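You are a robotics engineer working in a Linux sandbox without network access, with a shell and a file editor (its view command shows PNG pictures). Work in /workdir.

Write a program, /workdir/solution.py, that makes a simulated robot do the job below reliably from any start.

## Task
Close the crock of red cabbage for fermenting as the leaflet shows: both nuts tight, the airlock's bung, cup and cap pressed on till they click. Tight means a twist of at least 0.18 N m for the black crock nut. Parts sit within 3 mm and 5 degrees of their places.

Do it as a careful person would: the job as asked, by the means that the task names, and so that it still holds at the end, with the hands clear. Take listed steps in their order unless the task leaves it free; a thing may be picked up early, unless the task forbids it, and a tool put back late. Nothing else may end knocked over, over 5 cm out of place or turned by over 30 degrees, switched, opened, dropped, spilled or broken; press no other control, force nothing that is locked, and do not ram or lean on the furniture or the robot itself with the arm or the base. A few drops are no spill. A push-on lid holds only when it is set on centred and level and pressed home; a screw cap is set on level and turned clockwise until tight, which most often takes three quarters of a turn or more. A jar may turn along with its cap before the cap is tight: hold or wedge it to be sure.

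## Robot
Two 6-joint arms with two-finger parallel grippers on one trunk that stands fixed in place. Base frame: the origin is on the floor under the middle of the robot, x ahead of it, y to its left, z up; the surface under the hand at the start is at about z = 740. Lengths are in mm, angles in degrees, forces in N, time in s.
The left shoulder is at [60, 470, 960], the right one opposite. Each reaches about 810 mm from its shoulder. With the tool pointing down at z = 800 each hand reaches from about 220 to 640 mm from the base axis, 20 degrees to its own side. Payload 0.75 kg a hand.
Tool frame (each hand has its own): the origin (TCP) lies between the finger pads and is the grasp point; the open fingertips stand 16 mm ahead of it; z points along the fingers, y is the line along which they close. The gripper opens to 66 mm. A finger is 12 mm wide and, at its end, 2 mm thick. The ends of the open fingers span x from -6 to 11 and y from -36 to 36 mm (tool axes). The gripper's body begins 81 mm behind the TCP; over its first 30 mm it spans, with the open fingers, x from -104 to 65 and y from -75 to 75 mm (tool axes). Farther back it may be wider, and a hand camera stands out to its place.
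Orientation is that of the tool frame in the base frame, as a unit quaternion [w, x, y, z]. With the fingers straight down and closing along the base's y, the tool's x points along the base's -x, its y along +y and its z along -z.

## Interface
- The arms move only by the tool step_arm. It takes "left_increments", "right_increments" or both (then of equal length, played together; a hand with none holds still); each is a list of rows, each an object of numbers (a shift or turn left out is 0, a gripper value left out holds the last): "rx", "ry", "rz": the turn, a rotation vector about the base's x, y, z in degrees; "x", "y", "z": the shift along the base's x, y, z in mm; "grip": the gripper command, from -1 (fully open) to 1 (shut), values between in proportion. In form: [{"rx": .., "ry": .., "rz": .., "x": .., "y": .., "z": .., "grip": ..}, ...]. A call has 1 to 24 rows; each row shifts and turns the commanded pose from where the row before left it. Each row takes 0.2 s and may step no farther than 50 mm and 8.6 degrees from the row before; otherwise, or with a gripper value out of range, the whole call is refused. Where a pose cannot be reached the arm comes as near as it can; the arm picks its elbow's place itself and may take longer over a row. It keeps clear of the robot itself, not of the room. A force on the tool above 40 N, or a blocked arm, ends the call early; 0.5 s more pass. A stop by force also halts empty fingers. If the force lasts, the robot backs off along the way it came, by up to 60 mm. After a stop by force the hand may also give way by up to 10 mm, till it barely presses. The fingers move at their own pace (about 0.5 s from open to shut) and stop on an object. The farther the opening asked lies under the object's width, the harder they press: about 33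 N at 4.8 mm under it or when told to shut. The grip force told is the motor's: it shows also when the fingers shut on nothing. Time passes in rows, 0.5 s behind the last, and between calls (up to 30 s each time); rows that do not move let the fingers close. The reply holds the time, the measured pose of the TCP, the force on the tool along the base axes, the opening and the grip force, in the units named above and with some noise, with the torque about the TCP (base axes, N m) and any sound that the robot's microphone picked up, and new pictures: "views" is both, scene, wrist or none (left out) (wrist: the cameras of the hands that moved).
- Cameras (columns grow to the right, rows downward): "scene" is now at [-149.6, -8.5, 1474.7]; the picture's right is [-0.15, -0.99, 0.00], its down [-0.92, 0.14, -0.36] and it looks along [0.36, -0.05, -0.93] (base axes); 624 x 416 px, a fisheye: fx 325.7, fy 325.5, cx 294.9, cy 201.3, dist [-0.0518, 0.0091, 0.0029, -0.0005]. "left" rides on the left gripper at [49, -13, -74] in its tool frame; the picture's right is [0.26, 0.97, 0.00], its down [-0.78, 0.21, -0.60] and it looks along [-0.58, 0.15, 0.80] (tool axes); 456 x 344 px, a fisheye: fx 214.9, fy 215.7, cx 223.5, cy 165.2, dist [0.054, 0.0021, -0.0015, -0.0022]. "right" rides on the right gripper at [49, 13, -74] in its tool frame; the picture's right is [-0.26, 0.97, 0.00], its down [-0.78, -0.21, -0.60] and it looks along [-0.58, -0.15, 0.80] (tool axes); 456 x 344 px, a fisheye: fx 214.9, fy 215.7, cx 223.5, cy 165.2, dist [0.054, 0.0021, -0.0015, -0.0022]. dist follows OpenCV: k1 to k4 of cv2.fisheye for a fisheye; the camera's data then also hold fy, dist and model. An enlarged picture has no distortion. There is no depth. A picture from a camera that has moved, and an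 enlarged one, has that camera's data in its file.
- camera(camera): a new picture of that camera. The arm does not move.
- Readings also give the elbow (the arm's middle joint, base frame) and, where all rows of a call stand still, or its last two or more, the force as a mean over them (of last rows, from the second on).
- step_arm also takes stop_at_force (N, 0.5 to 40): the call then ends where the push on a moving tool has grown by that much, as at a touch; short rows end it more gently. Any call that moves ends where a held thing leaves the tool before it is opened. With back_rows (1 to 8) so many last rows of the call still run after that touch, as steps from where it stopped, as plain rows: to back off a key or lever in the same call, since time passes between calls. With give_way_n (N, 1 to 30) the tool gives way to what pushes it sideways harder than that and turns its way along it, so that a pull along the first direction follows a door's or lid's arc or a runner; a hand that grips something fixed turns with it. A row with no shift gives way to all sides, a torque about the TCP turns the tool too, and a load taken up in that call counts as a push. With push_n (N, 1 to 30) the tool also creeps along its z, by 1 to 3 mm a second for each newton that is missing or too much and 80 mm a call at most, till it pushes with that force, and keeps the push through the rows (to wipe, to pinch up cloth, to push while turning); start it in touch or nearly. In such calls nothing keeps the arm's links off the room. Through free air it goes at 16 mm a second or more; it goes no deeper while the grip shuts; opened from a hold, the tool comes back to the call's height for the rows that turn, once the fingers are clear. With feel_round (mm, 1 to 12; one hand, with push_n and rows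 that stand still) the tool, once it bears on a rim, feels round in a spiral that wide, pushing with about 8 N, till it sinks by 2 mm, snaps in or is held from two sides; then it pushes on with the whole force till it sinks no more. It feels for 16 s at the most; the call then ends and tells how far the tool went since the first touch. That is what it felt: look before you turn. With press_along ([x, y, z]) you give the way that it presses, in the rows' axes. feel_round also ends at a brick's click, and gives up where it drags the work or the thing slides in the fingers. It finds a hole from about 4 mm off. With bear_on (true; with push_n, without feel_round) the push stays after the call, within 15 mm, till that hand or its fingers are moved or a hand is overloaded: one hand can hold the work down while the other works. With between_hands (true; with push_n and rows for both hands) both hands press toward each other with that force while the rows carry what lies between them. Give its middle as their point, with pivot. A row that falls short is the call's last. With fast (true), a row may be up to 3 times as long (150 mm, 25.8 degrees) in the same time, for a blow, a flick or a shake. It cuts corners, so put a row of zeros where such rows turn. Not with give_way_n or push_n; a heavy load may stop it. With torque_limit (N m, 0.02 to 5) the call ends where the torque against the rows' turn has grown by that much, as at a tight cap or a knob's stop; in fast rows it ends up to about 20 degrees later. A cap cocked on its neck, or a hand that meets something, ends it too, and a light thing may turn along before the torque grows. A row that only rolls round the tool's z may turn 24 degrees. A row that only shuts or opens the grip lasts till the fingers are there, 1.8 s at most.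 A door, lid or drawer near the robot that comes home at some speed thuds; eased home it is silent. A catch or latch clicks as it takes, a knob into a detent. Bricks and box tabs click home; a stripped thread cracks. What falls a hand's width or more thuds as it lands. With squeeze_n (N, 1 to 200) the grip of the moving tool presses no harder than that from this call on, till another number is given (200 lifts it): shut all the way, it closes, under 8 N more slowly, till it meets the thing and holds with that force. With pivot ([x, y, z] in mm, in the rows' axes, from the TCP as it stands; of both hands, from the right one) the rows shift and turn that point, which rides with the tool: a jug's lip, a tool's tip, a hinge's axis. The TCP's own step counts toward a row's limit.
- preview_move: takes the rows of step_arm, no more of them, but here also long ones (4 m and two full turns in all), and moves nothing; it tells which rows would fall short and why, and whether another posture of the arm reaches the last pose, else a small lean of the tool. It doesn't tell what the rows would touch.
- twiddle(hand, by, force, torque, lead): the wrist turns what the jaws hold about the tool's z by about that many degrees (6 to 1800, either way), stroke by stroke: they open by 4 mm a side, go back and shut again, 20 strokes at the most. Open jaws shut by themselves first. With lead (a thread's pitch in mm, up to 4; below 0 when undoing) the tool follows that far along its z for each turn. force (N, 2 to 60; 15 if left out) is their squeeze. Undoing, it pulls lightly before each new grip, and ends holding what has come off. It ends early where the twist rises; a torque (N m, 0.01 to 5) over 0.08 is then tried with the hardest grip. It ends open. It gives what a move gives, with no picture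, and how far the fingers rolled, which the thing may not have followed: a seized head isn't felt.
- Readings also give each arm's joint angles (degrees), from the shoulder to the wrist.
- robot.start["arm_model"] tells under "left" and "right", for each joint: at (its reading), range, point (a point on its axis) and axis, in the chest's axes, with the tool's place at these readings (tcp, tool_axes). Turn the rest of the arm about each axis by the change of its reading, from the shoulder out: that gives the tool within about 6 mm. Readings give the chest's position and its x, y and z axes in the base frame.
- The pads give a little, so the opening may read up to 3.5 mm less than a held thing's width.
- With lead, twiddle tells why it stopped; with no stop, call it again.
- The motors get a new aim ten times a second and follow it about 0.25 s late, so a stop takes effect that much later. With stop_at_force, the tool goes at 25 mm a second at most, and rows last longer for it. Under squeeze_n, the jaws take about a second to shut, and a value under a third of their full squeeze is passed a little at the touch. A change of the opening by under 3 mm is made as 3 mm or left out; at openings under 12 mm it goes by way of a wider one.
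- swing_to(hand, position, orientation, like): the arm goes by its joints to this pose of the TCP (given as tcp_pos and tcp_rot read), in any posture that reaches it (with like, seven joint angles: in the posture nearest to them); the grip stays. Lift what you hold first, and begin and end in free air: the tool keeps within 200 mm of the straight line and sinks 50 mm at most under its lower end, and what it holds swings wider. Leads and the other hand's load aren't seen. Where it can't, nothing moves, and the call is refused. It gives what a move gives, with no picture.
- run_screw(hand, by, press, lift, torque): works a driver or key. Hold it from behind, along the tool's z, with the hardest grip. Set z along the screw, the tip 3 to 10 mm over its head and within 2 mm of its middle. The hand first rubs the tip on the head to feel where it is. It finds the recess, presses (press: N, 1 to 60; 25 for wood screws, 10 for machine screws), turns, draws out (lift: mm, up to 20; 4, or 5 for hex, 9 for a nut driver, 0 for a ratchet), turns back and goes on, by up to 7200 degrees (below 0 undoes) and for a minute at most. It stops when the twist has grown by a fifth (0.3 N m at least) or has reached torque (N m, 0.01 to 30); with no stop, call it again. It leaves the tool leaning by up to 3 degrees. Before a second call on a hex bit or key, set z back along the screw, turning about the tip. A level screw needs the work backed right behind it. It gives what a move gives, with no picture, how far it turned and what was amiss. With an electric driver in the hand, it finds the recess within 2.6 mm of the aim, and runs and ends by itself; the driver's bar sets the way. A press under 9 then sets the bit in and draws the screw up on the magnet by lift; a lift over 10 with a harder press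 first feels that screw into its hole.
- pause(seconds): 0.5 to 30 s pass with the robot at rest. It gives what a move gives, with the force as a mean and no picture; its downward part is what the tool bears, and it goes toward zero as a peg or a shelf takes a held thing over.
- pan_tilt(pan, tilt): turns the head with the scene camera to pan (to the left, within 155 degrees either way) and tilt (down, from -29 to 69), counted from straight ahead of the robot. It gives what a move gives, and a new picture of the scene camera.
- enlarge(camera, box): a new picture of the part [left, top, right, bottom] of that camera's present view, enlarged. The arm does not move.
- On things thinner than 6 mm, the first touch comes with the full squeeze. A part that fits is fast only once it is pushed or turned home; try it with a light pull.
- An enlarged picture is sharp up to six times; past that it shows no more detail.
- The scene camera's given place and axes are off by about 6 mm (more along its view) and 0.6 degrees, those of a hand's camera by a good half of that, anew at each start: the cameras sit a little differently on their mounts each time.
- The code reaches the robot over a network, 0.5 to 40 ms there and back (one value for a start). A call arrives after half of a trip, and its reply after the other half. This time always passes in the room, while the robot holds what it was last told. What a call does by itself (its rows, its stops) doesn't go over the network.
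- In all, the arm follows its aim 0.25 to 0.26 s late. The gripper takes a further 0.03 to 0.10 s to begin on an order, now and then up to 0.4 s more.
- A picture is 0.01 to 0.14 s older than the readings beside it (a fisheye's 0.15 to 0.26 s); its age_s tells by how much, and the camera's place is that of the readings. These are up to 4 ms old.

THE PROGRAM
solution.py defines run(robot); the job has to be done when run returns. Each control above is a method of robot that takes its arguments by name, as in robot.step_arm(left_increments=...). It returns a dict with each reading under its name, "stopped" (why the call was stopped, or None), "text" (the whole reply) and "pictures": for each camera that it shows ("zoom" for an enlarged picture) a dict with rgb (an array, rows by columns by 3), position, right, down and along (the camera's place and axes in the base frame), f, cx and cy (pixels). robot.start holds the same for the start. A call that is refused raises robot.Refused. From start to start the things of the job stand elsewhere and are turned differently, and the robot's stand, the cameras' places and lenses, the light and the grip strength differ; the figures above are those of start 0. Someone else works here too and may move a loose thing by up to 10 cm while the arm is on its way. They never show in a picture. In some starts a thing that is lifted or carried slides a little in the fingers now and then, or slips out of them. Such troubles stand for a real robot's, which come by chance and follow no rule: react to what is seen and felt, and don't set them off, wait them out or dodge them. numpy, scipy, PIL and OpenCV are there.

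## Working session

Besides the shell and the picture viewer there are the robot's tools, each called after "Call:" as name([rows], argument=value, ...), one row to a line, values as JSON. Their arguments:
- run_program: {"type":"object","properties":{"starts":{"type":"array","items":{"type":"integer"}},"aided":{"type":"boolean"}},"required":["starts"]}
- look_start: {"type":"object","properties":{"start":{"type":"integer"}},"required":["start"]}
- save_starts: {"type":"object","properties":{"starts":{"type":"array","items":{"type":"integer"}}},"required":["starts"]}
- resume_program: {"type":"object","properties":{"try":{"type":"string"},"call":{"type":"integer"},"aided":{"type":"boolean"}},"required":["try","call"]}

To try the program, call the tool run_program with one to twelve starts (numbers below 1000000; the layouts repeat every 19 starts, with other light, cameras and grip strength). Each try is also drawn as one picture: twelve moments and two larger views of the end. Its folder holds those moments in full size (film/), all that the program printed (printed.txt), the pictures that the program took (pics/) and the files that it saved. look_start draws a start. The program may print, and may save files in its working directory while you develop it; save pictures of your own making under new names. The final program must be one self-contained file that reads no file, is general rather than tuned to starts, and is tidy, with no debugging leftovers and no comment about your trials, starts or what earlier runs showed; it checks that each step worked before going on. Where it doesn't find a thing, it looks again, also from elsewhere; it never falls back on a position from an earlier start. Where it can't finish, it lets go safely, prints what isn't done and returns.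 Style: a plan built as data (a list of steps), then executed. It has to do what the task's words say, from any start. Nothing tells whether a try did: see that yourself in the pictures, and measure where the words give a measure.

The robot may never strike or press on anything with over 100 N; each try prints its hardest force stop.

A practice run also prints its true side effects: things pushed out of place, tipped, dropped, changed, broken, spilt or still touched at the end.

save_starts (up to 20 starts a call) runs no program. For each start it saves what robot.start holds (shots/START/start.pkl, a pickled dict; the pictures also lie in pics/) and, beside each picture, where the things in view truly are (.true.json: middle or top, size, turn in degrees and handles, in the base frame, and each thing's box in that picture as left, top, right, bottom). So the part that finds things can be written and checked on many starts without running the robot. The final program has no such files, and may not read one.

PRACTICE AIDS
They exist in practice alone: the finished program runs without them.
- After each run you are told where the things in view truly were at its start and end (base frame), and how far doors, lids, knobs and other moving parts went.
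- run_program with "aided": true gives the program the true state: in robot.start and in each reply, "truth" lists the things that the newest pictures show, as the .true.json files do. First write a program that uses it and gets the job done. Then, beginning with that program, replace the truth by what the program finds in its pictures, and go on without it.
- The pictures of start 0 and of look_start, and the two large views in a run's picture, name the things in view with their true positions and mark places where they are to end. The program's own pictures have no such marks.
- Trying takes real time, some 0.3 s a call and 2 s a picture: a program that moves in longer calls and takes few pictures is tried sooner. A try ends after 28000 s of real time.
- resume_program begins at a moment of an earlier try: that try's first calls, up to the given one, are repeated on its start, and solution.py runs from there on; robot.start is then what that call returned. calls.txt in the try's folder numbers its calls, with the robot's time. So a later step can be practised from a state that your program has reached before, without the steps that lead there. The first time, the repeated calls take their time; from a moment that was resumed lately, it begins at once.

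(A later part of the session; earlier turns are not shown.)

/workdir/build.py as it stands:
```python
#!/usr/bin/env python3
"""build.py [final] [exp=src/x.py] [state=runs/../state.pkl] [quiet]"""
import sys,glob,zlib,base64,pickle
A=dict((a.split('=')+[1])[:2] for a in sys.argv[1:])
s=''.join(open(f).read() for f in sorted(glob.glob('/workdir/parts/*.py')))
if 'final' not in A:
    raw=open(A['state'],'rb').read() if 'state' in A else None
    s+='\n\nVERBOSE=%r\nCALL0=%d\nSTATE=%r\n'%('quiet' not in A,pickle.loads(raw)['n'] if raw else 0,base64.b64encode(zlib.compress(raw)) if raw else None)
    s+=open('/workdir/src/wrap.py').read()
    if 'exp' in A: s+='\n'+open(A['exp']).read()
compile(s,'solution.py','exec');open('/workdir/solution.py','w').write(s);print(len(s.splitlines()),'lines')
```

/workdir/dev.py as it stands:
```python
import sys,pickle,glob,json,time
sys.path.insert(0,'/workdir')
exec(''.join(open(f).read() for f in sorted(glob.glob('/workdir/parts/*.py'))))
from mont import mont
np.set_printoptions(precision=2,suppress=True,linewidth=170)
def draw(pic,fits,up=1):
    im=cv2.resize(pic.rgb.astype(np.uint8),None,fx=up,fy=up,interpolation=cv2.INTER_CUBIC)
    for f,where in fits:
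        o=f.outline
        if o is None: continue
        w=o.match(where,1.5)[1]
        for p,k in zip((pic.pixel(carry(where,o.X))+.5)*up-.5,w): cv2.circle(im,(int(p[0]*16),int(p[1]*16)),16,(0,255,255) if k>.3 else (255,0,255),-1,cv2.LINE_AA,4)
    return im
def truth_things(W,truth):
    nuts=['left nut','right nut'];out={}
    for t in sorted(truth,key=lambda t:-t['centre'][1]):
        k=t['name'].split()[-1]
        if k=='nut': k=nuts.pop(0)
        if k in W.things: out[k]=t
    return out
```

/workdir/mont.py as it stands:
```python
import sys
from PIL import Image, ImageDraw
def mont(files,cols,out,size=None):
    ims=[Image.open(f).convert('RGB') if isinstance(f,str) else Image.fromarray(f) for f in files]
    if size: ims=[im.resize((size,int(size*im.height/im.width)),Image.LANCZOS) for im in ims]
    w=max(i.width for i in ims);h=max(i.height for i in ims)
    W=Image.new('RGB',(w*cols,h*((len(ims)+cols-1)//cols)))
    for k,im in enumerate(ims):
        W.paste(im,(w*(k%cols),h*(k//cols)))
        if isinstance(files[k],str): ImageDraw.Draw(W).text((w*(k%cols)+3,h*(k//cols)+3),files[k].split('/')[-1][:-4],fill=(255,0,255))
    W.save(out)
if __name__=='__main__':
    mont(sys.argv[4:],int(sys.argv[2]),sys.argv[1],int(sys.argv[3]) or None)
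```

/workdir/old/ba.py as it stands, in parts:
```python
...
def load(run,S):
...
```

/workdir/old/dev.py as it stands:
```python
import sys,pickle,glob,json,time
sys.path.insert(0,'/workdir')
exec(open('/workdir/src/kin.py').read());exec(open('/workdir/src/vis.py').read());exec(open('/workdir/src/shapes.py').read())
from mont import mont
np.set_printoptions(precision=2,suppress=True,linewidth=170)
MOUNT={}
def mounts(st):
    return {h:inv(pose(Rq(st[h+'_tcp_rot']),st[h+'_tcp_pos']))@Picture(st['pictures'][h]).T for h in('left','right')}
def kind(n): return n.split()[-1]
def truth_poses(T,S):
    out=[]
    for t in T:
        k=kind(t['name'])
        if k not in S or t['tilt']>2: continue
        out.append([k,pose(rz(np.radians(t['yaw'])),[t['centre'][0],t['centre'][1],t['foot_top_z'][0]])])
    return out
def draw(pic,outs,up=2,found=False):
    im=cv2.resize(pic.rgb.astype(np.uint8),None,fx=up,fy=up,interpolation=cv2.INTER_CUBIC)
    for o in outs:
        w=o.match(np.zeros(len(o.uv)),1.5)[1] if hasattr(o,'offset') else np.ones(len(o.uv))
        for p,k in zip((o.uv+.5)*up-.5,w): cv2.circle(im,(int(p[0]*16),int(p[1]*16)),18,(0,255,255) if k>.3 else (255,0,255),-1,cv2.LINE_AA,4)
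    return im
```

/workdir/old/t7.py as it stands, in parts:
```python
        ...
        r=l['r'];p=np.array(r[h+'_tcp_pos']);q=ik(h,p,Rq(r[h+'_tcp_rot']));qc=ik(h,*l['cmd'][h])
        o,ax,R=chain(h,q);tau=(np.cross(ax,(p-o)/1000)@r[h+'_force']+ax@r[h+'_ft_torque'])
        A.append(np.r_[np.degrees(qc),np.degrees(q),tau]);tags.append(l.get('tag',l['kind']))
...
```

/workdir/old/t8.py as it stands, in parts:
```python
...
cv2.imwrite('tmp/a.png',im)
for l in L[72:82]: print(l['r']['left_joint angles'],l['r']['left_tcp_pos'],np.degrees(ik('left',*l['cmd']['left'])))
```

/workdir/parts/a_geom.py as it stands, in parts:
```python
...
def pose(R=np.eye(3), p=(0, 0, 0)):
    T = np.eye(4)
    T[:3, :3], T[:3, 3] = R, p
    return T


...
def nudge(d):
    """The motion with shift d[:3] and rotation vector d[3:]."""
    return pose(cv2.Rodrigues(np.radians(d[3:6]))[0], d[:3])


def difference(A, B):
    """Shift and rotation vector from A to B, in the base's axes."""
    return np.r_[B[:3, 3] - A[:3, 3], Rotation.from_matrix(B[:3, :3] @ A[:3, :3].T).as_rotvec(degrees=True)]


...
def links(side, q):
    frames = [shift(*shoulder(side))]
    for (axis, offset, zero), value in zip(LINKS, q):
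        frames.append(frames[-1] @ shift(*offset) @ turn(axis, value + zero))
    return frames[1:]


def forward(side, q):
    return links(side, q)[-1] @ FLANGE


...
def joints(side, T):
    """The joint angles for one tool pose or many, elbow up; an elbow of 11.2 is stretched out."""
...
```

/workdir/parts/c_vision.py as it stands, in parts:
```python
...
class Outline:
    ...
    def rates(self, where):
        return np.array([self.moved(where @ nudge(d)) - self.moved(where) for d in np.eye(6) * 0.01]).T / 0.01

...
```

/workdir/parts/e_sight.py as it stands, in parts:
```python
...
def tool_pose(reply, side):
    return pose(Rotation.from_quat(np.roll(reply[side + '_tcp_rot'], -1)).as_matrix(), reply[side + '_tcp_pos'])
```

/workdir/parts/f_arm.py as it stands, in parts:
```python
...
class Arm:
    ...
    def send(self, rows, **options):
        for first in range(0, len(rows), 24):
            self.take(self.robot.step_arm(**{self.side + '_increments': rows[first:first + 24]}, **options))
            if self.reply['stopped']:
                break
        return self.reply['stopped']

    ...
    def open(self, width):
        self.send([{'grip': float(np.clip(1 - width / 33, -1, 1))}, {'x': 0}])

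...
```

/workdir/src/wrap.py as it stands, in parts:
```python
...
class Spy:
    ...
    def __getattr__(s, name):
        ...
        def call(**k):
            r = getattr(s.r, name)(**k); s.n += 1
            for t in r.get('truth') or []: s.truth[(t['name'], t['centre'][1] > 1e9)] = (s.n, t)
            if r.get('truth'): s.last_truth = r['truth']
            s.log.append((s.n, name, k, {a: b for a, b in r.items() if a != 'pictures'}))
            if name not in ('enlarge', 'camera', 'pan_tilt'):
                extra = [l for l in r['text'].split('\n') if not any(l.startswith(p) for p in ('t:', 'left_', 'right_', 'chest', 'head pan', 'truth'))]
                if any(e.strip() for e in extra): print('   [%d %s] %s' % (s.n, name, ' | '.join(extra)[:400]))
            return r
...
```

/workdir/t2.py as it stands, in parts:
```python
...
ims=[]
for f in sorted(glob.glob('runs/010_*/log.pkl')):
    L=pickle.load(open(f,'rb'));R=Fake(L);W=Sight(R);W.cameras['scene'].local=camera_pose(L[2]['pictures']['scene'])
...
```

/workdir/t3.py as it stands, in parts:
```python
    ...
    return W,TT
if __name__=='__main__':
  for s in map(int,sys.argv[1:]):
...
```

```bash
cd /workdir && cat > t4.py <<'EOF'
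from dev import *
def replay(path,side):
    L=pickle.load(open(path+'/log.pkl','rb'));C=None;out=[]
    for n,name,k,r in L:
        if side+'_tcp_pos' not in r: continue
        T=tool_pose(r,side);q=joints(side,T);rows=k.get(side+'_increments',[])
        if C is None: C=T.copy()
        else:
            for row in rows:
                d=np.array([row.get(a,0) for a in('x','y','z','rx','ry','rz')],float);C=pose(nudge(d)[:3,:3]@C[:3,:3],C[:3,3]+d[:3])
        J=rates(links(side,q),T[:3,3]);tau=(np.degrees(J[:3])/1000).T@r[side+'_force']+J[3:].T@r[side+'_ft_torque']
        out.append((n,len(rows),r['t'],joints(side,C),q,tau,np.array(r[side+'_joint angles']),r))
    return out
if __name__=='__main__':
    O=replay(sys.argv[1],sys.argv[2])
    for p,o in zip(O,O[1:]):
        if int(sys.argv[3])<=o[0]<=int(sys.argv[4]): print(o[0],o[1],'%.1f'%(o[2]-p[2]),'da',(o[3]-p[3])[1:5],'dq',(o[4]-p[4])[1:5],'lead',(o[3]-o[4])[1:5],'tau',o[5],o[6][[1,3]],o[4][1:3])
EOF
python3 t4.py runs/011_start3 left 68 104;python3 t4.py runs/011_start3 left 126 165; python3 t4.py runs/009_start0 left 20 70
```

```text
68 12 2.9 da [ 13.65 -14.8   -1.69   0.21] dq [ 13.86 -15.32  -2.2    0.45] lead [ 1.03 -2.36 -0.13  1.69] tau [-0.07 -2.14 -1.49  0.   -0.32 -0.  ] [49.6 43.4] [49.53 43.44]
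69 4 1.4 da [-2.94  3.23  1.31 -1.86] dq [-0.84  4.08  1.02 -2.35] lead [-1.07 -3.21  0.16  2.18] tau [ 0.32 -0.76 -4.    0.14 -3.63  0.  ] [48.8 47.3] [48.69 47.52]
70 5 1.5 da [-1.63 -1.72  0.31  0.89] dq [-1.19 -2.12  0.62  1.22] lead [-1.51 -2.8  -0.14  1.85] tau [ 0.16  2.73  1.49 -0.04 -0.05 -0.01] [47.5 45.5] [47.5 45.4]
75 6 2.0 da [-0.68  3.68 -0.26 -3.51] dq [-0.87  3.03 -0.22 -3.13] lead [-1.32 -2.16 -0.17  1.46] tau [-0.4  -0.72 -3.92 -0.07 -3.51 -0.01] [46.7 48.4] [46.63 48.44]
76 4 1.4 da [ 1.84  0.57 -0.01 -0.33] dq [-0.02  0.68 -0.   -0.68] lead [ 0.54 -2.27 -0.18  1.81] tau [-0.41 -1.35 -1.88 -0.11 -1.06  0.  ] [46.6 49.2] [46.61 49.12]
81 5 1.7 da [ 0.57  0.41 -0.02 -0.89] dq [ 0.14  0.5  -0.08 -1.04] lead [ 0.97 -2.36 -0.13  1.95] tau [-0.38 -0.07  0.96 -0.18  1.03 -0.04] [46.9 49.4] [46.75 49.62]
82 4 1.4 da [ 0.48 -0.16  0.3   0.59] dq [0.49 0.12 0.25 0.59] lead [ 0.96 -2.64 -0.08  1.95] tau [ 0.43  1.82  3.8  -0.01  2.75 -0.05] [47.3 49.7] [47.24 49.74]
83 3 1.1 da [ 0.03 -0.36 -0.3   0.03] dq [ 0.03 -0.19 -0.21  0.08] lead [ 0.96 -2.8  -0.16  1.9 ] tau [ 0.37 -0.1   0.9   0.02  1.11 -0.01] [47.4 49.3] [47.27 49.55]
84 3 1.2 da [-0.01 -0.14  0.02 -0.4 ] dq [ 0.1  -0.19 -0.1   0.05] lead [ 0.85 -2.75 -0.04  1.45] tau [-0.3   1.7   3.57 -0.1   2.87  0.  ] [47.5 49.2] [47.37 49.36]
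85 3 1.1 da [-1.96  0.4   0.28 -0.04] dq [ 0.11 -0.43  0.2   0.15] lead [-1.23 -1.92  0.04  1.26] tau [ 0.13  1.58  1.04 -0.04  0.2   0.  ] [47.5 49. ] [47.49 48.93]
86 3 1.1 da [-0.25  0.53 -0.3  -0.28] dq [-0.07  0.26 -0.16 -0.38] lead [-1.41 -1.65 -0.1   1.36] tau [-0.37 -0.4  -3.37  0.02 -3.08 -0.01] [47.4 49.3] [47.41 49.19]
91 3 1.4 da [ 1.87 -0.07  0.31  0.21] dq [-0.04  0.07  0.25 -0.05] lead [ 0.5  -1.79 -0.04  1.61] tau [-0.41 -0.59 -0.57 -0.18 -0.22 -0.02] [47.4 49.3] [47.37 49.26]
92 3 1.2 da [-1.98  0.38 -0.3   0.16] dq [-0.06  0.08  0.1   0.64] lead [-1.41 -1.49 -0.44  1.14] tau [-0.56  1.79  0.52 -0.14 -0.51 -0.  ] [47.4 49.2] [47.31 49.34]
93 3 1.1 da [-0.    0.17 -0.26 -0.59] dq [ 0.09 -0.1  -0.47 -0.43] lead [-1.5  -1.23 -0.23  0.97] tau [-0.45 -1.09 -3.6  -0.02 -2.95 -0.01] [47.3 49.3] [47.4  49.24]
94 3 1.1 da [-0.09  0.26  0.3  -0.16] dq [-0.16  1.    0.16 -0.91] lead [-1.43 -1.97 -0.09  1.72] tau [-0.07 -1.29 -4.15  0.01 -3.38  0.01] [47.3 50.3] [47.24 50.24]
95 3 1.2 da [ 1.99 -0.56  0.06  0.67] dq [0.   0.24 0.13 0.42] lead [ 0.55 -2.78 -0.16  1.97] tau [-0.18  1.13  1.84 -0.1   1.26  0.03] [47.3 50.5] [47.24 50.49]
96 4 1.3 da [ 0.16 -1.14 -0.3   0.39] dq [ 0.16 -0.88 -0.09  0.31] lead [ 0.55 -3.05 -0.37  2.05] tau [ 0.67  1.85  3.41  0.12  2.38 -0.04] [47.3 49.8] [47.4  49.61]
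97 2 0.9 da [-0.07  0.92  0.01 -0.84] dq [-0.26  0.66  0.03 -0.76] lead [ 0.74 -2.79 -0.39  1.97] tau [ 0.29 -1.42 -1.89  0.09 -1.02 -0.04] [47.3 50.1] [47.15 50.27]
98 2 1.1 da [ 0.34 -0.31 -0.02  0.  ] dq [ 0.18 -0.48 -0.    0.3 ] lead [ 0.9  -2.61 -0.41  1.67] tau [-0.29  0.41  1.49 -0.1   1.38 -0.02] [47.3 49.9] [47.33 49.79]
103 2 1.2 da [0. 0. 0. 0.] dq [-0.03 -0.06 -0.22  0.01] lead [ 0.92 -2.55 -0.19  1.67] tau [ 0.26  1.54  3.52  0.07  2.64 -0.03] [47.4 49.7] [47.3  49.73]
104 6 1.7 da [-2.16 -5.04 -0.2   5.03] dq [-0.37 -3.58 -0.14  3.9 ] lead [-0.86 -4.01 -0.25  2.8 ] tau [-0.22  2.54  1.24 -0.14 -0.23 -0.01] [47.  46.1] [46.93 46.15]
126 7 1.9 da [ 5.45 -8.31 -0.37  3.02] dq [  6.53 -10.2   -0.37   4.11] lead [ 0.32 -1.72 -0.45  1.32] tau [-0.11  2.93  4.49 -0.12  3.46 -0.02] [49.9 37.1] [49.84 37.15]
127 4 1.3 da [-2.83  2.9   0.48 -0.95] dq [-0.84  3.47  0.5  -1.32] lead [-1.66 -2.29 -0.48  1.7 ] tau [-0.1  -1.08 -4.14 -0.02 -3.98 -0.02] [49.2 40.3] [48.99 40.62]
128 4 1.4 da [-1.54 -1.41 -0.02  0.78] dq [-1.47 -0.75 -0.02  0.52] lead [-1.73 -2.95 -0.47  1.95] tau [-0.45  3.65  1.68 -0.2  -0.34 -0.03] [47.6 39.8] [47.52 39.87]
133 5 1.9 da [-0.86  4.28  0.   -3.69] dq [-0.57  2.31  0.08 -2.35] lead [-2.02 -0.98 -0.55  0.61] tau [-0.16 -1.47 -4.36  0.03 -3.92 -0.04] [47. 42.] [46.95 42.17]
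134 4 1.3 da [ 1.82  1.23 -0.3  -0.86] dq [-0.18  2.59 -0.43 -2.12] lead [-0.02 -2.34 -0.42  1.86] tau [-0.14 -0.68 -2.28  0.07 -1.95 -0.02] [46.8 44.9] [46.77 44.76]
135 4 1.4 da [ 0.4  -2.18  0.38  1.62] dq [ 0.05 -0.98  0.36  1.26] lead [ 0.33 -3.54 -0.4   2.23] tau [ 0.41  2.76  3.31 -0.    1.92  0.04] [46.9 43.7] [46.82 43.78]
136 3 1.1 da [ 0.29 -1.07 -0.01  0.31] dq [ 0.   -0.72 -0.    0.2 ] lead [ 0.61 -3.89 -0.41  2.34] tau [-0.21  2.52  2.94 -0.13  1.81 -0.04] [46.9 42.9] [46.83 43.06]
141 4 1.7 da [-0.04  1.99  0.01 -1.71] dq [ 0.15 -0.05 -0.04 -0.78] lead [ 0.42 -1.86 -0.36  1.4 ] tau [-0.15 -1.3  -1.59 -0.   -0.9   0.  ] [46.9 43.3] [46.98 43.01]
142 4 1.4 da [-0.05  1.15  0.05 -0.4 ] dq [-0.28  1.67  0.01 -0.87] lead [ 0.65 -2.38 -0.32  1.87] tau [-0.38 -0.9  -1.28 -0.11 -0.74  0.04] [46.8 44.5] [46.7  44.68]
143 3 1.1 da [ 0.36 -0.75  0.03  0.58] dq [ 0.69 -1.66 -0.02  1.49] lead [ 0.33 -1.47 -0.26  0.97] tau [ 0.17  2.24  4.31 -0.05  3.38 -0.01] [47.4 43.1] [47.39 43.02]
144 3 1.1 da [-1.99  0.78  0.05 -0.86] dq [-0.21  0.42  0.27 -0.47] lead [-1.45 -1.11 -0.48  0.57] tau [ 0.42  0.03 -2.08  0.16 -2.2   0.02] [47.3 43.2] [47.17 43.45]
145 3 1.2 da [-0.16  0.58 -0.3  -0.49] dq [ 0.13 -0.16 -0.25 -0.23] lead [-1.74 -0.38 -0.53  0.32] tau [-0.36 -0.64 -2.87 -0.01 -2.67 -0.03] [47.3 43.4] [47.3  43.29]
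146 3 1.1 da [-0.28  0.72  0.04 -0.24] dq [-0.12  1.25 -0.05 -0.77] lead [-1.9  -0.91 -0.44  0.85] tau [-0.83 -0.91 -3.88 -0.15 -3.57  0.01] [47.2 44.6] [47.18 44.54]
151 3 1.6 da [ 1.84 -0.2   0.1   0.25] dq [-0.19  1.57  0.08 -0.83] lead [ 0.12 -2.68 -0.41  1.93] tau [-0.33  1.59  1.38 -0.09  0.55  0.01] [47.1 46. ] [46.99 46.11]
152 5 1.5 da [ 0.26 -2.33  0.04  1.35] dq [ 0.1  -2.62 -0.09  1.7 ] lead [ 0.28 -2.39 -0.28  1.57] tau [ 0.24  2.22  3.22 -0.02  2.2  -0.  ] [47.3 43.2] [47.1  43.49]
153 3 1.1 da [-1.89  0.29  0.13 -0.36] dq [-0.45  0.96  0.34 -0.85] lead [-1.16 -3.06 -0.49  2.07] tau [-0.22  0.03 -2.76  0.02 -3.01  0.02] [46.8 44.1] [46.65 44.45]
154 3 1.2 da [ 1.88 -0.21 -0.3   0.24] dq [ 0.3  -0.97 -0.37  0.86] lead [ 0.41 -2.3  -0.42  1.44] tau [ 0.4   3.18  4.32 -0.01  2.82 -0.06] [46.9 43.6] [46.95 43.48]
155 4 1.3 da [ 0.01  0.83  0.29 -0.59] dq [-0.03  0.21  0.19 -0.34] lead [ 0.45 -1.68 -0.31  1.19] tau [ 0.41  1.68  2.56  0.02  1.75 -0.04] [46.9 43.8] [46.92 43.69]
156 4 1.3 da [ 0.07  0.57 -0.04 -0.23] dq [-0.13  0.54  0.12 -0.35] lead [ 0.64 -1.65 -0.47  1.31] tau [ 0.9  -0.37  0.35  0.28  0.54  0.  ] [46.9 44.2] [46.8  44.23]
157 2 1.0 da [ 0.21  0.53 -0.25 -0.5 ] dq [-0.06  1.41 -0.06 -0.99] lead [ 0.92 -2.53 -0.67  1.8 ] tau [-0.9  -1.17 -1.45 -0.23 -0.76  0.03] [46.8 45.6] [46.73 45.64]
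158 2 0.9 da [ 0.38 -0.23 -0.11 -0.57] dq [ 0.15 -0.08 -0.18 -0.69] lead [ 1.16 -2.69 -0.59  1.92] tau [-0.2  -0.54 -0.52  0.05 -0.11  0.08] [46.9 45.6] [46.88 45.56]
159 2 0.9 da [ 0.25 -0.04  0.3   0.39] dq [ 0.22 -0.06  0.04  0.24] lead [ 1.18 -2.68 -0.34  2.07] tau [-0.17 -0.88 -0.29 -0.04  0.18 -0.02] [47.1 45.5] [47.11 45.51]
160 2 1.0 da [ 0.    1.05  0.03 -0.67] dq [ 0.28  0.19  0.12 -0.02] lead [ 0.9  -1.82 -0.43  1.42] tau [-0.02 -0.97 -0.93 -0.06 -0.38 -0.02] [47.4 45.8] [47.39 45.7 ]
161 2 0.9 da [-1.95  0.62 -0.31 -0.84] dq [ 0.03 -0.13 -0.24 -0.41] lead [-1.08 -1.06 -0.5   1.  ] tau [ 0.01 -1.03 -2.76  0.18 -2.27  0.04] [47.4 45.7] [47.42 45.56]
162 2 0.9 da [-0.2   0.84  0.3  -0.39] dq [-0.14  1.25 -0.06 -0.76] lead [-1.14 -1.47 -0.14  1.37] tau [-0.44 -1.51 -3.38 -0.05 -2.6   0.01] [47.3 46.8] [47.28 46.81]
163 2 1.0 da [ 2.06  1.02  0.21 -1.02] dq [ 0.47  0.75  0.2  -0.61] lead [ 0.44 -1.2  -0.13  0.96] tau [ 0.21 -0.59 -0.25  0.05  0.2   0.  ] [47.9 47.3] [47.76 47.57]
164 2 0.9 da [-1.81  1.14  0.01 -1.44] dq [ 0.01  1.28  0.3  -1.53] lead [-1.38 -1.34 -0.43  1.05] tau [ 0.23 -0.39 -2.9   0.1  -2.63 -0.01] [47.8 48.8] [47.77 48.85]
165 2 0.9 da [ 2.05  1.11 -0.3  -1.2 ] dq [ 0.06  0.97 -0.2  -0.88] lead [ 0.61 -1.21 -0.52  0.73] tau [-0.25 -1.58 -1.26 -0.01 -0.32 -0.01] [47.8 49.9] [47.83 49.82]Traceback (most recent call last):
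  File "/workdir/t4.py", line 15, in <module>
    O=replay(sys.argv[1],sys.argv[2])
  File "/workdir/t4.py", line 4, in replay
    for n,name,k,r in L:
        ^^^^^^^^^^
ValueError: not enough values to unpack (expected 4, got 3)
```

```bash
cd /workdir && sed -i "s/('t:', 'left_', 'right_', 'chest', 'head pan', 'truth')/('t:', 'left_', 'right_', 'chest', 'head pan', 'truth', 'left joints allow', 'right joints allow')/" src/wrap.py && cat > src/x2.py <<'EOF'
def experiment(robot):
    C=tool_pose(robot.start,'left')
    def go(T,n=1,rest=0):
        nonlocal C
        d=difference(C,T);C=T
        return robot.step_arm(left_increments=[dict(zip(('x','y','z','rx','ry','rz'),map(float,d/n)))]*n+[{'x':0}]*rest)
    def show(r,tag):
        print(tag,'%.1f'%r['t'],'lead',joints('left',C)-joints('left',tool_pose(r,'left')),'q',joints('left',tool_pose(r,'left')),r['left_force'],r['left_ft_torque'])
    for q0 in (np.array([-45,35,45,0,85,0.]),np.array([-45,10,85,0,70,0.])):
        q=q0.copy();show(go(forward('left',q),12,2),'go')
        for i in range(4): show(robot.pause(seconds=.5),'  p')
        for j,d in ((2,2),(2,-1),(2,-1),(1,3),(1,-3),(4,2)):
            q[j]+=d;show(go(forward('left',q)),'j%d %+d'%(j,d))
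            for i in range(4): show(robot.pause(seconds=.5),'    p')
EOF
python3 build.py exp=src/x2.py
```

```text
1376 lines
```

Call:
run_program(starts=[3])

```text
start 3: the program ran to its end; ended at 74 s after 70 calls; force stops 0; side effects: none; picture: runs/012_start3/film.png
truly, at the start (base frame, mm): red cabbage crock middle [475.0, 70.0, 806.0], turned -90.0 degrees; cabbage press middle [298.0, 314.0, 761.0], turned -91.0 degrees; crock weight middle [321.0, 197.0, 752.0], turned -70.0 degrees; crock gasket middle [502.0, 302.0, 744.0], turned 51.0 degrees; crock lid middle [513.0, -156.0, 754.0], turned 2.0 degrees; airlock float middle [362.0, -68.0, 759.0], turned 119.0 degrees; black crock nut middle [286.0, 86.0, 749.0], turned -68.0 degrees; black crock nut middle [357.0, 27.0, 749.0], turned -15.0 degrees; airlock bung middle [345.0, 99.0, 752.0], turned -121.0 degrees; airlock cup middle [282.0, -151.0, 760.0], turned 141.0 degrees; airlock cap middle [316.0, -211.0, 750.0], turned -20.0 degrees; airlock holder middle [297.0, -58.0, 750.0], turned -82.0 degrees; fermenting crock leaflet middle [677.0, 80.0, 943.0], turned -90.0 degrees
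truly, at the end (base frame, mm): red cabbage crock middle [475.0, 70.0, 806.0], turned -90.0 degrees; cabbage press middle [298.0, 314.0, 761.0], turned -91.0 degrees; crock weight middle [321.0, 197.0, 752.0], turned -70.0 degrees; crock gasket middle [502.0, 302.0, 744.0], turned 51.0 degrees; crock lid middle [513.0, -156.0, 754.0], turned 2.0 degrees; airlock float middle [362.0, -68.0, 759.0], turned 119.0 degrees; black crock nut middle [286.0, 86.0, 749.0], turned -68.0 degrees; black crock nut middle [357.0, 27.0, 749.0], turned -15.0 degrees; airlock bung middle [345.0, 99.0, 752.0], turned -121.0 degrees; airlock cup middle [282.0, -151.0, 760.0], turned 141.0 degrees; airlock cap middle [316.0, -211.0, 750.0], turned -20.0 degrees; airlock holder middle [297.0, -58.0, 750.0], turned -82.0 degrees; fermenting crock leaflet middle [677.0, 80.0, 943.0], turned -90.0 degrees
truly, parts that move: light switch rocker turns from -7 (shut) to 7 (open) degrees: 7 at the start, 7 to 7 on the way, 7 at the end
] [0.19, 0.18, -0.04]
    p 56.7 lead [-0.26 -1.2  -0.78  0.75 -0.2  -0.41] q [-44.74  11.2   85.78  -0.75  70.2    0.41] [0.5, -0.3, -2.9] [0.2, 0.13, 0.02]
    p 57.8 lead [-0.33 -1.09 -0.84  0.83 -0.1  -0.5 ] q [-44.67  11.09  85.84  -0.83  70.1    0.5 ] [1.1, -1.1, -2.3] [0.17, 0.16, -0.03]
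    p 58.8 lead [-0.31 -1.04 -0.84  0.78 -0.04 -0.47] q [-44.69  11.04  85.84  -0.78  70.04   0.47] [1.0, -0.6, -1.4] [0.14, 0.1, -0.03]
j1 +3 59.6 lead [-0.28  0.85 -0.69  0.78  0.31 -0.45] q [-44.72  12.15  85.69  -0.78  69.69   0.45] [-0.6, 0.1, 2.7] [0.05, 0.1, 0.01]
    p 60.6 lead [-0.28  0.76 -0.78  0.84  0.38 -0.57] q [-44.72  12.24  85.78  -0.84  69.62   0.57] [-1.4, 2.4, -0.1] [-0.15, -0.09, -0.01]
    p 61.7 lead [-0.27  0.76 -0.83  0.84  0.42 -0.56] q [-44.73  12.24  85.83  -0.84  69.58   0.56] [-2.6, 2.8, 0.3] [-0.12, -0.04, -0.01]
    p 62.7 lead [-0.26  0.78 -0.87  0.83  0.45 -0.55] q [-44.74  12.22  85.87  -0.83  69.55   0.55] [-3.7, 2.4, 0.8] [-0.16, -0.1, -0.01]
    p 63.7 lead [-0.23  0.68 -0.75  0.76  0.27 -0.5 ] q [-44.77  12.32  85.75  -0.76  69.73   0.5 ] [-2.0, 1.8, 0.8] [-0.14, -0.05, 0.0]
j1 -3 64.5 lead [-0.3  -1.34 -0.77  0.9   0.23 -0.59] q [-44.7   11.34  85.77  -0.9   69.77   0.59] [3.7, -4.8, -0.4] [0.01, -0.05, 0.04]
    p 65.5 lead [-0.27 -1.27 -0.83  0.86  0.33 -0.6 ] q [-44.73  11.27  85.83  -0.86  69.67   0.6 ] [4.5, -3.8, -0.8] [0.04, -0.06, 0.0]
    p 66.5 lead [-0.29 -1.27 -0.78  0.86  0.28 -0.62] q [-44.71  11.27  85.78  -0.86  69.72   0.62] [4.6, -4.1, -1.3] [0.04, 0.0, 0.03]
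    p 67.6 lead [-0.33 -1.24 -0.79  0.97  0.29 -0.54] q [-44.67  11.24  85.79  -0.97  69.71   0.54] [4.3, -4.4, 0.1] [0.01, -0.04, 0.0]
    p 68.6 lead [-0.34 -1.19 -0.8   0.97  0.25 -0.54] q [-44.66  11.19  85.8   -0.97  69.75   0.54] [4.7, -4.7, -0.9] [0.02, -0.04, 0.02]
j4 +2 69.4 lead [-0.27 -1.16 -0.77  0.76  0.51 -0.48] q [-44.73  11.16  85.77  -0.76  71.49   0.48] [4.1, -4.6, -2.0] [-0.21, -0.17, 0.0]
    p 70.4 lead [-0.3  -1.1  -0.85  0.76  0.27 -0.61] q [-44.7   11.1   85.85  -0.76  71.73   0.61] [2.1, -2.8, -3.9] [-0.14, -0.22, 0.03]
    p 71.5 lead [-0.3  -1.09 -0.81  0.76  0.22 -0.61] q [-44.7   11.09  85.81  -0.76  71.78   0.61] [2.2, -2.7, -2.7] [-0.13, -0.22, 0.01]
    p 72.5 lead [-0.35 -1.   -0.87  0.82  0.33 -0.57] q [-44.65  11.    85.87  -0.82  71.67   0.57] [3.3, -2.7, -2.4] [-0.14, -0.2, 0.01]
    p 73.5 lead [-0.36 -1.   -0.8   0.83  0.27 -0.58] q [-44.64  11.    85.8   -0.83  71.73   0.58] [0.9, -3.1, -2.5] [-0.12, -0.18, 0.01]
```

```bash
cd /workdir && cat runs/012_start3/printed.txt
```

```text
go 3.3 lead [-0.09 -0.26  0.5   0.56 -1.06  0.4 ] q [-44.91  35.26  44.5   -0.56  86.06  -0.4 ] [-9.9, 10.2, -4.8] [0.15, 0.06, 0.03]
  p 4.4 lead [-0.13 -0.15  0.31  0.63 -0.84  0.36] q [-44.87  35.15  44.69  -0.63  85.84  -0.36] [-9.6, 9.7, -4.2] [0.11, 0.08, 0.03]
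  p 5.4 lead [-0.14 -0.22  0.43  0.63 -0.89  0.35] q [-44.86  35.22  44.57  -0.63  85.89  -0.35] [-9.4, 8.8, -4.0] [0.11, 0.09, 0.07]
  p 6.4 lead [-0.13 -0.3   0.62  0.63 -0.99  0.36] q [-44.87  35.3   44.38  -0.63  85.99  -0.36] [-8.9, 8.5, -2.9] [0.16, 0.02, 0.01]
  p 7.5 lead [-0.12 -0.2   0.43  0.58 -0.79  0.37] q [-44.88  35.2   44.57  -0.58  85.79  -0.37] [-8.3, 8.0, -3.0] [0.14, 0.01, 0.02]
j2 +2 8.2 lead [-0.16 -0.13  0.69  0.8  -0.7  -0.21] q [-44.84  35.13  46.31  -0.8   85.7    0.21] [2.5, -2.7, 3.7] [0.21, 0.14, 0.0]
    p 9.2 lead [-0.21 -0.21  0.62  0.9  -0.75 -0.26] q [-44.79  35.21  46.38  -0.9   85.75   0.26] [3.0, -3.0, 3.5] [0.23, 0.19, 0.02]
    p 10.2 lead [-0.19 -0.25  0.63  0.79 -0.77 -0.24] q [-44.81  35.25  46.37  -0.79  85.77   0.24] [2.5, -3.3, 3.9] [0.19, 0.17, -0.02]
    p 11.3 lead [-0.18 -0.2   0.45  0.79 -0.64 -0.23] q [-44.82  35.2   46.55  -0.79  85.64   0.23] [1.4, -1.5, 3.2] [0.15, 0.18, 0.01]
    p 12.3 lead [-0.19 -0.16  0.33  0.79 -0.55 -0.24] q [-44.81  35.16  46.67  -0.79  85.55   0.24] [0.0, -0.3, 3.0] [0.13, 0.17, 0.03]
j2 -1 13.2 lead [-0.22 -0.23  0.03  0.86 -0.41 -0.32] q [-44.78  35.23  45.97  -0.86  85.41   0.32] [2.8, -2.4, 3.3] [0.2, 0.21, -0.01]
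    p 14.2 lead [-0.23 -0.32  0.09  0.86 -0.38 -0.32] q [-44.77  35.32  45.91  -0.86  85.38   0.32] [5.2, -4.8, 4.2] [0.17, 0.21, 0.04]
    p 15.3 lead [-0.23 -0.25 -0.16  0.86 -0.21 -0.33] q [-44.77  35.25  46.16  -0.86  85.21   0.33] [4.2, -3.6, 3.4] [0.22, 0.19, 0.01]
    p 16.3 lead [-0.23 -0.24 -0.21  0.86 -0.16 -0.33] q [-44.77  35.24  46.21  -0.86  85.16   0.33] [3.0, -3.5, 3.1] [0.22, 0.18, -0.04]
    p 17.3 lead [-0.23 -0.23 -0.27  0.86 -0.12 -0.33] q [-44.77  35.23  46.27  -0.86  85.12   0.33] [2.3, -3.5, 3.0] [0.16, 0.15, -0.02]
j2 -1 18.1 lead [-0.23 -0.34 -0.03  0.88 -0.36 -0.36] q [-44.77  35.34  45.03  -0.88  85.36   0.36] [1.1, -1.7, 2.1] [0.15, 0.24, 0.0]
    p 19.1 lead [-0.26 -0.28 -0.18  0.95 -0.13 -0.39] q [-44.74  35.28  45.18  -0.95  85.13   0.39] [3.6, -2.6, 1.8] [0.17, 0.22, 0.0]
    p 20.1 lead [-0.26 -0.27 -0.24  0.95 -0.08 -0.39] q [-44.74  35.27  45.24  -0.95  85.08   0.39] [1.5, -2.3, 2.7] [0.18, 0.23, -0.02]
    p 21.1 lead [-0.25 -0.29 -0.23  0.95 -0.07 -0.39] q [-44.75  35.29  45.23  -0.95  85.07   0.39] [2.6, -1.8, 2.6] [0.15, 0.2, 0.0]
    p 22.2 lead [-0.25 -0.28 -0.26  0.95 -0.05 -0.39] q [-44.75  35.28  45.26  -0.95  85.05   0.39] [1.2, -1.4, 2.1] [0.11, 0.18, 0.02]
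j1 +3 22.9 lead [-0.24  1.07 -1.26  0.82  0.44 -0.31] q [-44.76  36.93  46.26  -0.82  84.56   0.31] [0.3, -2.2, 3.8] [0.21, 0.11, 0.02]
    p 23.9 lead [-0.26  1.01 -1.51  0.87  0.65 -0.34] q [-44.74  36.99  46.51  -0.87  84.35   0.34] [-2.3, 2.0, 0.2] [0.03, 0.01, 0.0]
    p 25.0 lead [-0.26  1.02 -1.59  0.87  0.72 -0.34] q [-44.74  36.98  46.59  -0.87  84.28   0.34] [-1.8, 3.5, 0.7] [0.0, -0.01, 0.02]
    p 26.0 lead [-0.24  0.84 -1.3   0.8   0.44 -0.27] q [-44.76  37.16  46.3   -0.8   84.56   0.27] [-3.0, 1.8, 0.8] [0.01, 0.0, -0.01]
    p 27.0 lead [-0.21  0.84 -1.39  0.8   0.53 -0.24] q [-44.79  37.16  46.39  -0.8   84.47   0.24] [-2.7, 2.7, 0.1] [0.02, 0.0, -0.01]
j1 -3 27.9 lead [-0.23 -2.27 -0.02  0.88 -0.31 -0.29] q [-44.77  37.27  45.02  -0.88  85.31   0.29] [-0.5, 0.2, -4.9] [-0.12, -0.22, 0.04]
    p 28.9 lead [-0.21 -2.24  0.29  0.84 -0.55 -0.27] q [-44.79  37.24  44.71  -0.84  85.55   0.27] [-0.6, 0.5, -5.0] [-0.12, -0.23, -0.01]
    p 29.9 lead [-0.21 -2.16  0.24  0.79 -0.47 -0.26] q [-44.79  37.16  44.76  -0.79  85.47   0.26] [0.5, -0.5, -4.3] [-0.15, -0.2, -0.02]
    p 30.9 lead [-0.22 -2.    0.06  0.86 -0.31 -0.28] q [-44.78  37.    44.94  -0.86  85.31   0.28] [0.6, -1.1, -3.9] [-0.15, -0.2, 0.02]
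    p 32.0 lead [-0.23 -2.04  0.21  0.86 -0.42 -0.28] q [-44.77  37.04  44.79  -0.86  85.42   0.28] [1.7, -1.8, -2.7] [-0.14, -0.2, 0.04]
j4 +2 32.7 lead [-0.21 -2.01  0.3   0.79 -0.17 -0.31] q [-44.79  37.01  44.7   -0.79  87.17   0.31] [4.4, -3.9, -1.4] [-0.14, -0.22, 0.01]
    p 33.7 lead [-0.24 -1.95  0.24  0.9  -0.14 -0.34] q [-44.76  36.95  44.76  -0.9   87.14   0.34] [5.7, -5.2, -0.5] [-0.13, -0.23, 0.01]
    p 34.8 lead [-0.26 -2.06  0.47  0.9  -0.26 -0.35] q [-44.74  37.06  44.53  -0.9   87.26   0.35] [5.7, -5.6, -1.6] [-0.12, -0.19, 0.03]
    p 35.8 lead [-0.25 -2.04  0.48  0.9  -0.28 -0.34] q [-44.75  37.04  44.52  -0.9   87.28   0.34] [5.2, -4.9, -0.7] [-0.12, -0.19, 0.0]
    p 36.8 lead [-0.24 -2.04  0.52  0.9  -0.34 -0.34] q [-44.76  37.04  44.48  -0.9   87.34   0.34] [5.3, -5.6, -0.7] [-0.11, -0.22, 0.01]
go 40.1 lead [-0.34 -1.59  0.25  1.01 -0.5  -0.54] q [-44.66  11.59  84.75  -1.01  70.5    0.54] [8.2, -8.6, 2.8] [0.26, 0.15, 0.02]
  p 41.2 lead [-0.36 -1.56  0.21  1.01 -0.49 -0.56] q [-44.64  11.56  84.79  -1.01  70.49   0.56] [7.3, -7.4, 1.8] [0.2, 0.14, 0.01]
  p 42.2 lead [-0.36 -1.53  0.17  1.01 -0.48 -0.56] q [-44.64  11.53  84.83  -1.01  70.48   0.56] [6.2, -7.2, 1.7] [0.24, 0.15, 0.02]
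  p 43.2 lead [-0.37 -1.51  0.16  1.   -0.49 -0.46] q [-44.63  11.51  84.84  -1.    70.49   0.46] [6.9, -8.1, 1.3] [0.2, 0.13, -0.01]
  p 44.3 lead [-0.38 -1.5   0.16  1.   -0.5  -0.47] q [-44.62  11.5   84.84  -1.    70.5    0.47] [5.7, -6.8, 1.2] [0.18, 0.14, 0.0]
j2 +2 45.0 lead [-0.37 -1.4   0.3   0.88 -0.29 -0.46] q [-44.63  11.4   86.7   -0.88  70.29   0.46] [7.5, -7.2, 1.8] [0.13, 0.23, -0.03]
    p 46.0 lead [-0.37 -1.38  0.09  0.95 -0.19 -0.64] q [-44.63  11.38  86.91  -0.95  70.19   0.64] [7.0, -7.6, 1.8] [0.13, 0.23, -0.01]
    p 47.0 lead [-0.37 -1.36  0.05  0.95 -0.18 -0.64] q [-44.63  11.36  86.95  -0.95  70.18   0.64] [6.7, -6.3, 1.7] [0.13, 0.23, -0.06]
    p 48.1 lead [-0.37 -1.33  0.01  0.95 -0.17 -0.64] q [-44.63  11.33  86.99  -0.95  70.17   0.64] [7.5, -6.5, 1.5] [0.12, 0.2, 0.02]
    p 49.1 lead [-0.37 -1.31  0.01  0.95 -0.18 -0.63] q [-44.63  11.31  86.99  -0.95  70.18   0.63] [7.1, -5.6, 1.6] [0.13, 0.2, 0.02]
j2 -1 49.8 lead [-0.33 -1.28 -0.7   0.75 -0.07 -0.44] q [-44.67  11.28  86.7   -0.75  70.07   0.44] [0.4, 0.1, -4.5] [-0.04, 0.05, -0.01]
    p 50.9 lead [-0.39 -1.28 -0.61  0.87 -0.12 -0.53] q [-44.61  11.28  86.61  -0.87  70.12   0.53] [0.6, -1.1, -4.1] [-0.03, 0.02, 0.02]
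    p 51.9 lead [-0.4  -1.23 -0.61  0.87 -0.17 -0.54] q [-44.6   11.23  86.61  -0.87  70.17   0.54] [0.4, 0.5, -3.5] [-0.03, 0.04, 0.0]
    p 52.9 lead [-0.37 -1.19 -0.58  0.82 -0.13 -0.5 ] q [-44.63  11.19  86.58  -0.82  70.13   0.5 ] [-0.1, 0.0, -3.6] [-0.09, 0.02, 0.0]
    p 54.0 lead [-0.31 -1.16 -0.52  0.76 -0.12 -0.43] q [-44.69  11.16  86.52  -0.76  70.12   0.43] [1.8, 0.0, -3.8] [-0.06, 0.02, 0.01]
j2 -1 54.7 lead [-0.33 -1.19 -0.98  0.81 -0.11 -0.5 ] q [-44.67  11.19  85.98  -0.81  70.11   0.5 ] [1.1, 0.1, -3.9] [0.19, 0.14, -0.02]
    p 55.7 lead [-0.27 -1.17 -0.92  0.75 -0.09 -0.42] q [-44.73  11.17  85.92  -0.75  70.09   0.42] [1.2, 0.3, -3.0] [0.19, 0.18, -0.04]
    p 56.7 lead [-0.26 -1.2  -0.78  0.75 -0.2  -0.41] q [-44.74  11.2   85.78  -0.75  70.2    0.41] [0.5, -0.3, -2.9] [0.2, 0.13, 0.02]
    p 57.8 lead [-0.33 -1.09 -0.84  0.83 -0.1  -0.5 ] q [-44.67  11.09  85.84  -0.83  70.1    0.5 ] [1.1, -1.1, -2.3] [0.17, 0.16, -0.03]
    p 58.8 lead [-0.31 -1.04 -0.84  0.78 -0.04 -0.47] q [-44.69  11.04  85.84  -0.78  70.04   0.47] [1.0, -0.6, -1.4] [0.14, 0.1, -0.03]
j1 +3 59.6 lead [-0.28  0.85 -0.69  0.78  0.31 -0.45] q [-44.72  12.15  85.69  -0.78  69.69   0.45] [-0.6, 0.1, 2.7] [0.05, 0.1, 0.01]
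    p 60.6 lead [-0.28  0.76 -0.78  0.84  0.38 -0.57] q [-44.72  12.24  85.78  -0.84  69.62   0.57] [-1.4, 2.4, -0.1] [-0.15, -0.09, -0.01]
    p 61.7 lead [-0.27  0.76 -0.83  0.84  0.42 -0.56] q [-44.73  12.24  85.83  -0.84  69.58   0.56] [-2.6, 2.8, 0.3] [-0.12, -0.04, -0.01]
    p 62.7 lead [-0.26  0.78 -0.87  0.83  0.45 -0.55] q [-44.74  12.22  85.87  -0.83  69.55   0.55] [-3.7, 2.4, 0.8] [-0.16, -0.1, -0.01]
    p 63.7 lead [-0.23  0.68 -0.75  0.76  0.27 -0.5 ] q [-44.77  12.32  85.75  -0.76  69.73   0.5 ] [-2.0, 1.8, 0.8] [-0.14, -0.05, 0.0]
j1 -3 64.5 lead [-0.3  -1.34 -0.77  0.9   0.23 -0.59] q [-44.7   11.34  85.77  -0.9   69.77   0.59] [3.7, -4.8, -0.4] [0.01, -0.05, 0.04]
    p 65.5 lead [-0.27 -1.27 -0.83  0.86  0.33 -0.6 ] q [-44.73  11.27  85.83  -0.86  69.67   0.6 ] [4.5, -3.8, -0.8] [0.04, -0.06, 0.0]
    p 66.5 lead [-0.29 -1.27 -0.78  0.86  0.28 -0.62] q [-44.71  11.27  85.78  -0.86  69.72   0.62] [4.6, -4.1, -1.3] [0.04, 0.0, 0.03]
    p 67.6 lead [-0.33 -1.24 -0.79  0.97  0.29 -0.54] q [-44.67  11.24  85.79  -0.97  69.71   0.54] [4.3, -4.4, 0.1] [0.01, -0.04, 0.0]
    p 68.6 lead [-0.34 -1.19 -0.8   0.97  0.25 -0.54] q [-44.66  11.19  85.8   -0.97  69.75   0.54] [4.7, -4.7, -0.9] [0.02, -0.04, 0.02]
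j4 +2 69.4 lead [-0.27 -1.16 -0.77  0.76  0.51 -0.48] q [-44.73  11.16  85.77  -0.76  71.49   0.48] [4.1, -4.6, -2.0] [-0.21, -0.17, 0.0]
    p 70.4 lead [-0.3  -1.1  -0.85  0.76  0.27 -0.61] q [-44.7   11.1   85.85  -0.76  71.73   0.61] [2.1, -2.8, -3.9] [-0.14, -0.22, 0.03]
    p 71.5 lead [-0.3  -1.09 -0.81  0.76  0.22 -0.61] q [-44.7   11.09  85.81  -0.76  71.78   0.61] [2.2, -2.7, -2.7] [-0.13, -0.22, 0.01]
    p 72.5 lead [-0.35 -1.   -0.87  0.82  0.33 -0.57] q [-44.65  11.    85.87  -0.82  71.67   0.57] [3.3, -2.7, -2.4] [-0.14, -0.2, 0.01]
    p 73.5 lead [-0.36 -1.   -0.8   0.83  0.27 -0.58] q [-44.64  11.    85.8   -0.83  71.73   0.58] [0.9, -3.1, -2.5] [-0.12, -0.18, 0.01]
```

```bash
cd /workdir && cat > src/x2.py <<'EOF'
def experiment(robot):
    C=tool_pose(robot.start,'left')
    def go(T,n=1,rest=0):
        nonlocal C
        d=difference(C,T);C=T
        return robot.step_arm(left_increments=[dict(zip(('x','y','z','rx','ry','rz'),map(float,d/n)))]*n+[{'x':0}]*rest)
    def show(r,tag):
        q=joints('left',tool_pose(r,'left'));F=links('left',q);J=rates(F,F[3][:3,3])
        print(tag,'cmd',joints('left',C)[[1,2,4]],'q',q[[1,2,4]],'read',np.array(r['left_joint angles'])[[1,3,5]],'tau',((np.degrees(J[:3])/1000).T@r['left_force'])[:3],r['left_ft_torque'])
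    q=np.array([-45,35,45,0,85,0.]);show(go(forward('left',q),20,2),'go')
    for j,d,n,m in ((2,.4,4,7),(2,-.4,4,7),(1,.6,4,7),(1,-.6,4,9),(2,1,12,3),(2,-1,12,3),(2,1,1,3),(2,-1,1,3)):
        for i in range(m):
            q[j]+=d;show(go(forward('left',q),n,2),'j%d %+.1f n%d'%(j,d,n))
EOF
python3 build.py exp=src/x2.py
```

```text
1375 lines
```

Call:
run_program(starts=[3], aided=true)

```text
start 3: the program ran to its end; ended at 84 s after 43 calls; force stops 0; side effects: none; picture: runs/013_start3/film.png
truly, at the start (base frame, mm): red cabbage crock middle [475.0, 70.0, 806.0], turned -90.0 degrees; cabbage press middle [298.0, 314.0, 761.0], turned -91.0 degrees; crock weight middle [321.0, 197.0, 752.0], turned -70.0 degrees; crock gasket middle [502.0, 302.0, 744.0], turned 51.0 degrees; crock lid middle [513.0, -156.0, 754.0], turned 2.0 degrees; airlock float middle [362.0, -68.0, 759.0], turned 119.0 degrees; black crock nut middle [286.0, 86.0, 749.0], turned -68.0 degrees; black crock nut middle [357.0, 27.0, 749.0], turned -15.0 degrees; airlock bung middle [345.0, 99.0, 752.0], turned -121.0 degrees; airlock cup middle [282.0, -151.0, 760.0], turned 141.0 degrees; airlock cap middle [316.0, -211.0, 750.0], turned -20.0 degrees; airlock holder middle [297.0, -58.0, 750.0], turned -82.0 degrees; fermenting crock leaflet middle [677.0, 80.0, 943.0], turned -90.0 degrees
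truly, at the end (base frame, mm): red cabbage crock middle [475.0, 70.0, 806.0], turned -90.0 degrees; cabbage press middle [298.0, 314.0, 761.0], turned -91.0 degrees; crock weight middle [321.0, 197.0, 752.0], turned -70.0 degrees; crock gasket middle [502.0, 302.0, 744.0], turned 51.0 degrees; crock lid middle [513.0, -156.0, 754.0], turned 2.0 degrees; airlock float middle [362.0, -68.0, 759.0], turned 119.0 degrees; black crock nut middle [286.0, 86.0, 749.0], turned -68.0 degrees; black crock nut middle [357.0, 27.0, 749.0], turned -15.0 degrees; airlock bung middle [345.0, 99.0, 752.0], turned -121.0 degrees; airlock cup middle [282.0, -151.0, 760.0], turned 141.0 degrees; airlock cap middle [316.0, -211.0, 750.0], turned -20.0 degrees; fermenting crock leaflet middle [677.0, 80.0, 943.0], turned -90.0 degrees; airlock holder middle [297.0, -58.0, 750.0], turned -82.0 degrees; light switch rocker middle [784.0, -150.0, 1193.0], turned to 7.0 degrees (shut -7.0, open 7.0)
truly, parts that move: light switch rocker turns from -7 (shut) to 7 (open) degrees: 7 at the start, 7 to 7 on the way, 7 at the end
 n4 cmd [38.6 45.  85. ] q [39.27 45.27 85.27] read [39.2 45.4 85.2] tau [-0.13  0.39 -0.55] [0.21, 0.19, -0.02]
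j1 -0.6 n4 cmd [38. 45. 85.] q [39.14 45.91 84.94] read [39.2 45.8 85. ] tau [-0.14  1.03 -0.33] [0.12, 0.22, 0.01]
j1 -0.6 n4 cmd [37.4 45.  85. ] q [39.12 45.69 85.1 ] read [39.1 45.7 85.1] tau [ 0.23  2.15 -0.04] [0.06, 0.14, -0.01]
j1 -0.6 n4 cmd [36.8 45.  85. ] q [38.57 46.05 84.67] read [38.6 46.1 84.7] tau [-0.2   2.18 -0.52] [0.17, 0.06, 0.01]
j1 -0.6 n4 cmd [36.2 45.  85. ] q [37.79 46.6  84.39] read [37.8 46.6 84.4] tau [0.04 2.47 0.31] [0.03, -0.05, 0.02]
j1 -0.6 n4 cmd [35.6 45.  85. ] q [37.31 46.04 84.81] read [37.4 45.9 84.9] tau [0.01 1.94 1.28] [-0.15, -0.21, -0.01]
j1 -0.6 n4 cmd [35. 45. 85.] q [36.97 45.82 85.02] read [36.9 45.9 84.9] tau [0.06 2.59 0.79] [0.03, -0.01, -0.02]
j1 -0.6 n4 cmd [34.4 45.  85. ] q [36.45 45.6  85.12] read [36.3 45.9 84.9] tau [-0.22  2.   -0.19] [0.25, 0.18, 0.01]
j1 -0.6 n4 cmd [33.8 45.  85. ] q [35.98 45.34 85.19] read [36.  45.4 85.1] tau [-0.47  2.6   0.63] [0.09, -0.01, -0.04]
j2 +1.0 n12 cmd [33.8 46.  85. ] q [35.66 46.04 85.03] read [35.7 46.  85.1] tau [0.32 1.66 0.47] [-0.11, -0.04, -0.02]
j2 +1.0 n12 cmd [33.8 47.  85. ] q [35.55 46.43 85.57] read [35.6 46.4 85.6] tau [-0.46  0.46  0.92] [-0.17, -0.19, 0.01]
j2 +1.0 n12 cmd [33.8 48.  85. ] q [35.3  48.5  84.71] read [35.4 48.4 84.8] tau [ 0.14  1.47 -0.67] [0.0, 0.09, -0.01]
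j2 -1.0 n12 cmd [33.8 47.  85. ] q [35.35 46.85 85.34] read [35.4 46.8 85.5] tau [-0.09  0.65 -0.38] [0.09, 0.2, 0.01]
j2 -1.0 n12 cmd [33.8 46.  85. ] q [35.41 45.39 85.66] read [35.5 45.4 85.7] tau [-0.2   0.73  1.03] [-0.23, -0.17, 0.0]
j2 -1.0 n12 cmd [33.8 45.  85. ] q [35.26 46.24 84.4 ] read [35.3 46.1 84.5] tau [ 0.03  2.09 -0.11] [0.04, 0.11, -0.01]
j2 +1.0 n1 cmd [33.8 46.  85. ] q [35.12 46.6  84.64] read [35.3 46.4 84.8] tau [-0.    2.   -0.18] [-0.04, -0.08, 0.02]
j2 +1.0 n1 cmd [33.8 47.  85. ] q [35.12 47.52 84.65] read [35.2 47.4 84.8] tau [-0.12  1.75 -0.49] [-0.04, -0.12, 0.03]
j2 +1.0 n1 cmd [33.8 48.  85. ] q [35.18 47.46 85.37] read [35.2 47.6 85.3] tau [-0.51  1.36 -0.2 ] [-0.12, -0.17, 0.03]
j2 -1.0 n1 cmd [33.8 47.  85. ] q [35.08 47.44 85.24] read [35.2 47.3 85.4] tau [-0.32  0.92  1.01] [0.1, 0.02, 0.0]
j2 -1.0 n1 cmd [33.8 46.  85. ] q [35.26 45.77 85.49] read [35.3 45.8 85.5] tau [0.27 0.73 1.06] [-0.15, -0.14, -0.01]
j2 -1.0 n1 cmd [33.8 45.  85. ] q [35.29 44.92 85.47] read [35.3 44.9 85.6] tau [0.16 1.01 1.13] [-0.07, -0.01, -0.02]
```

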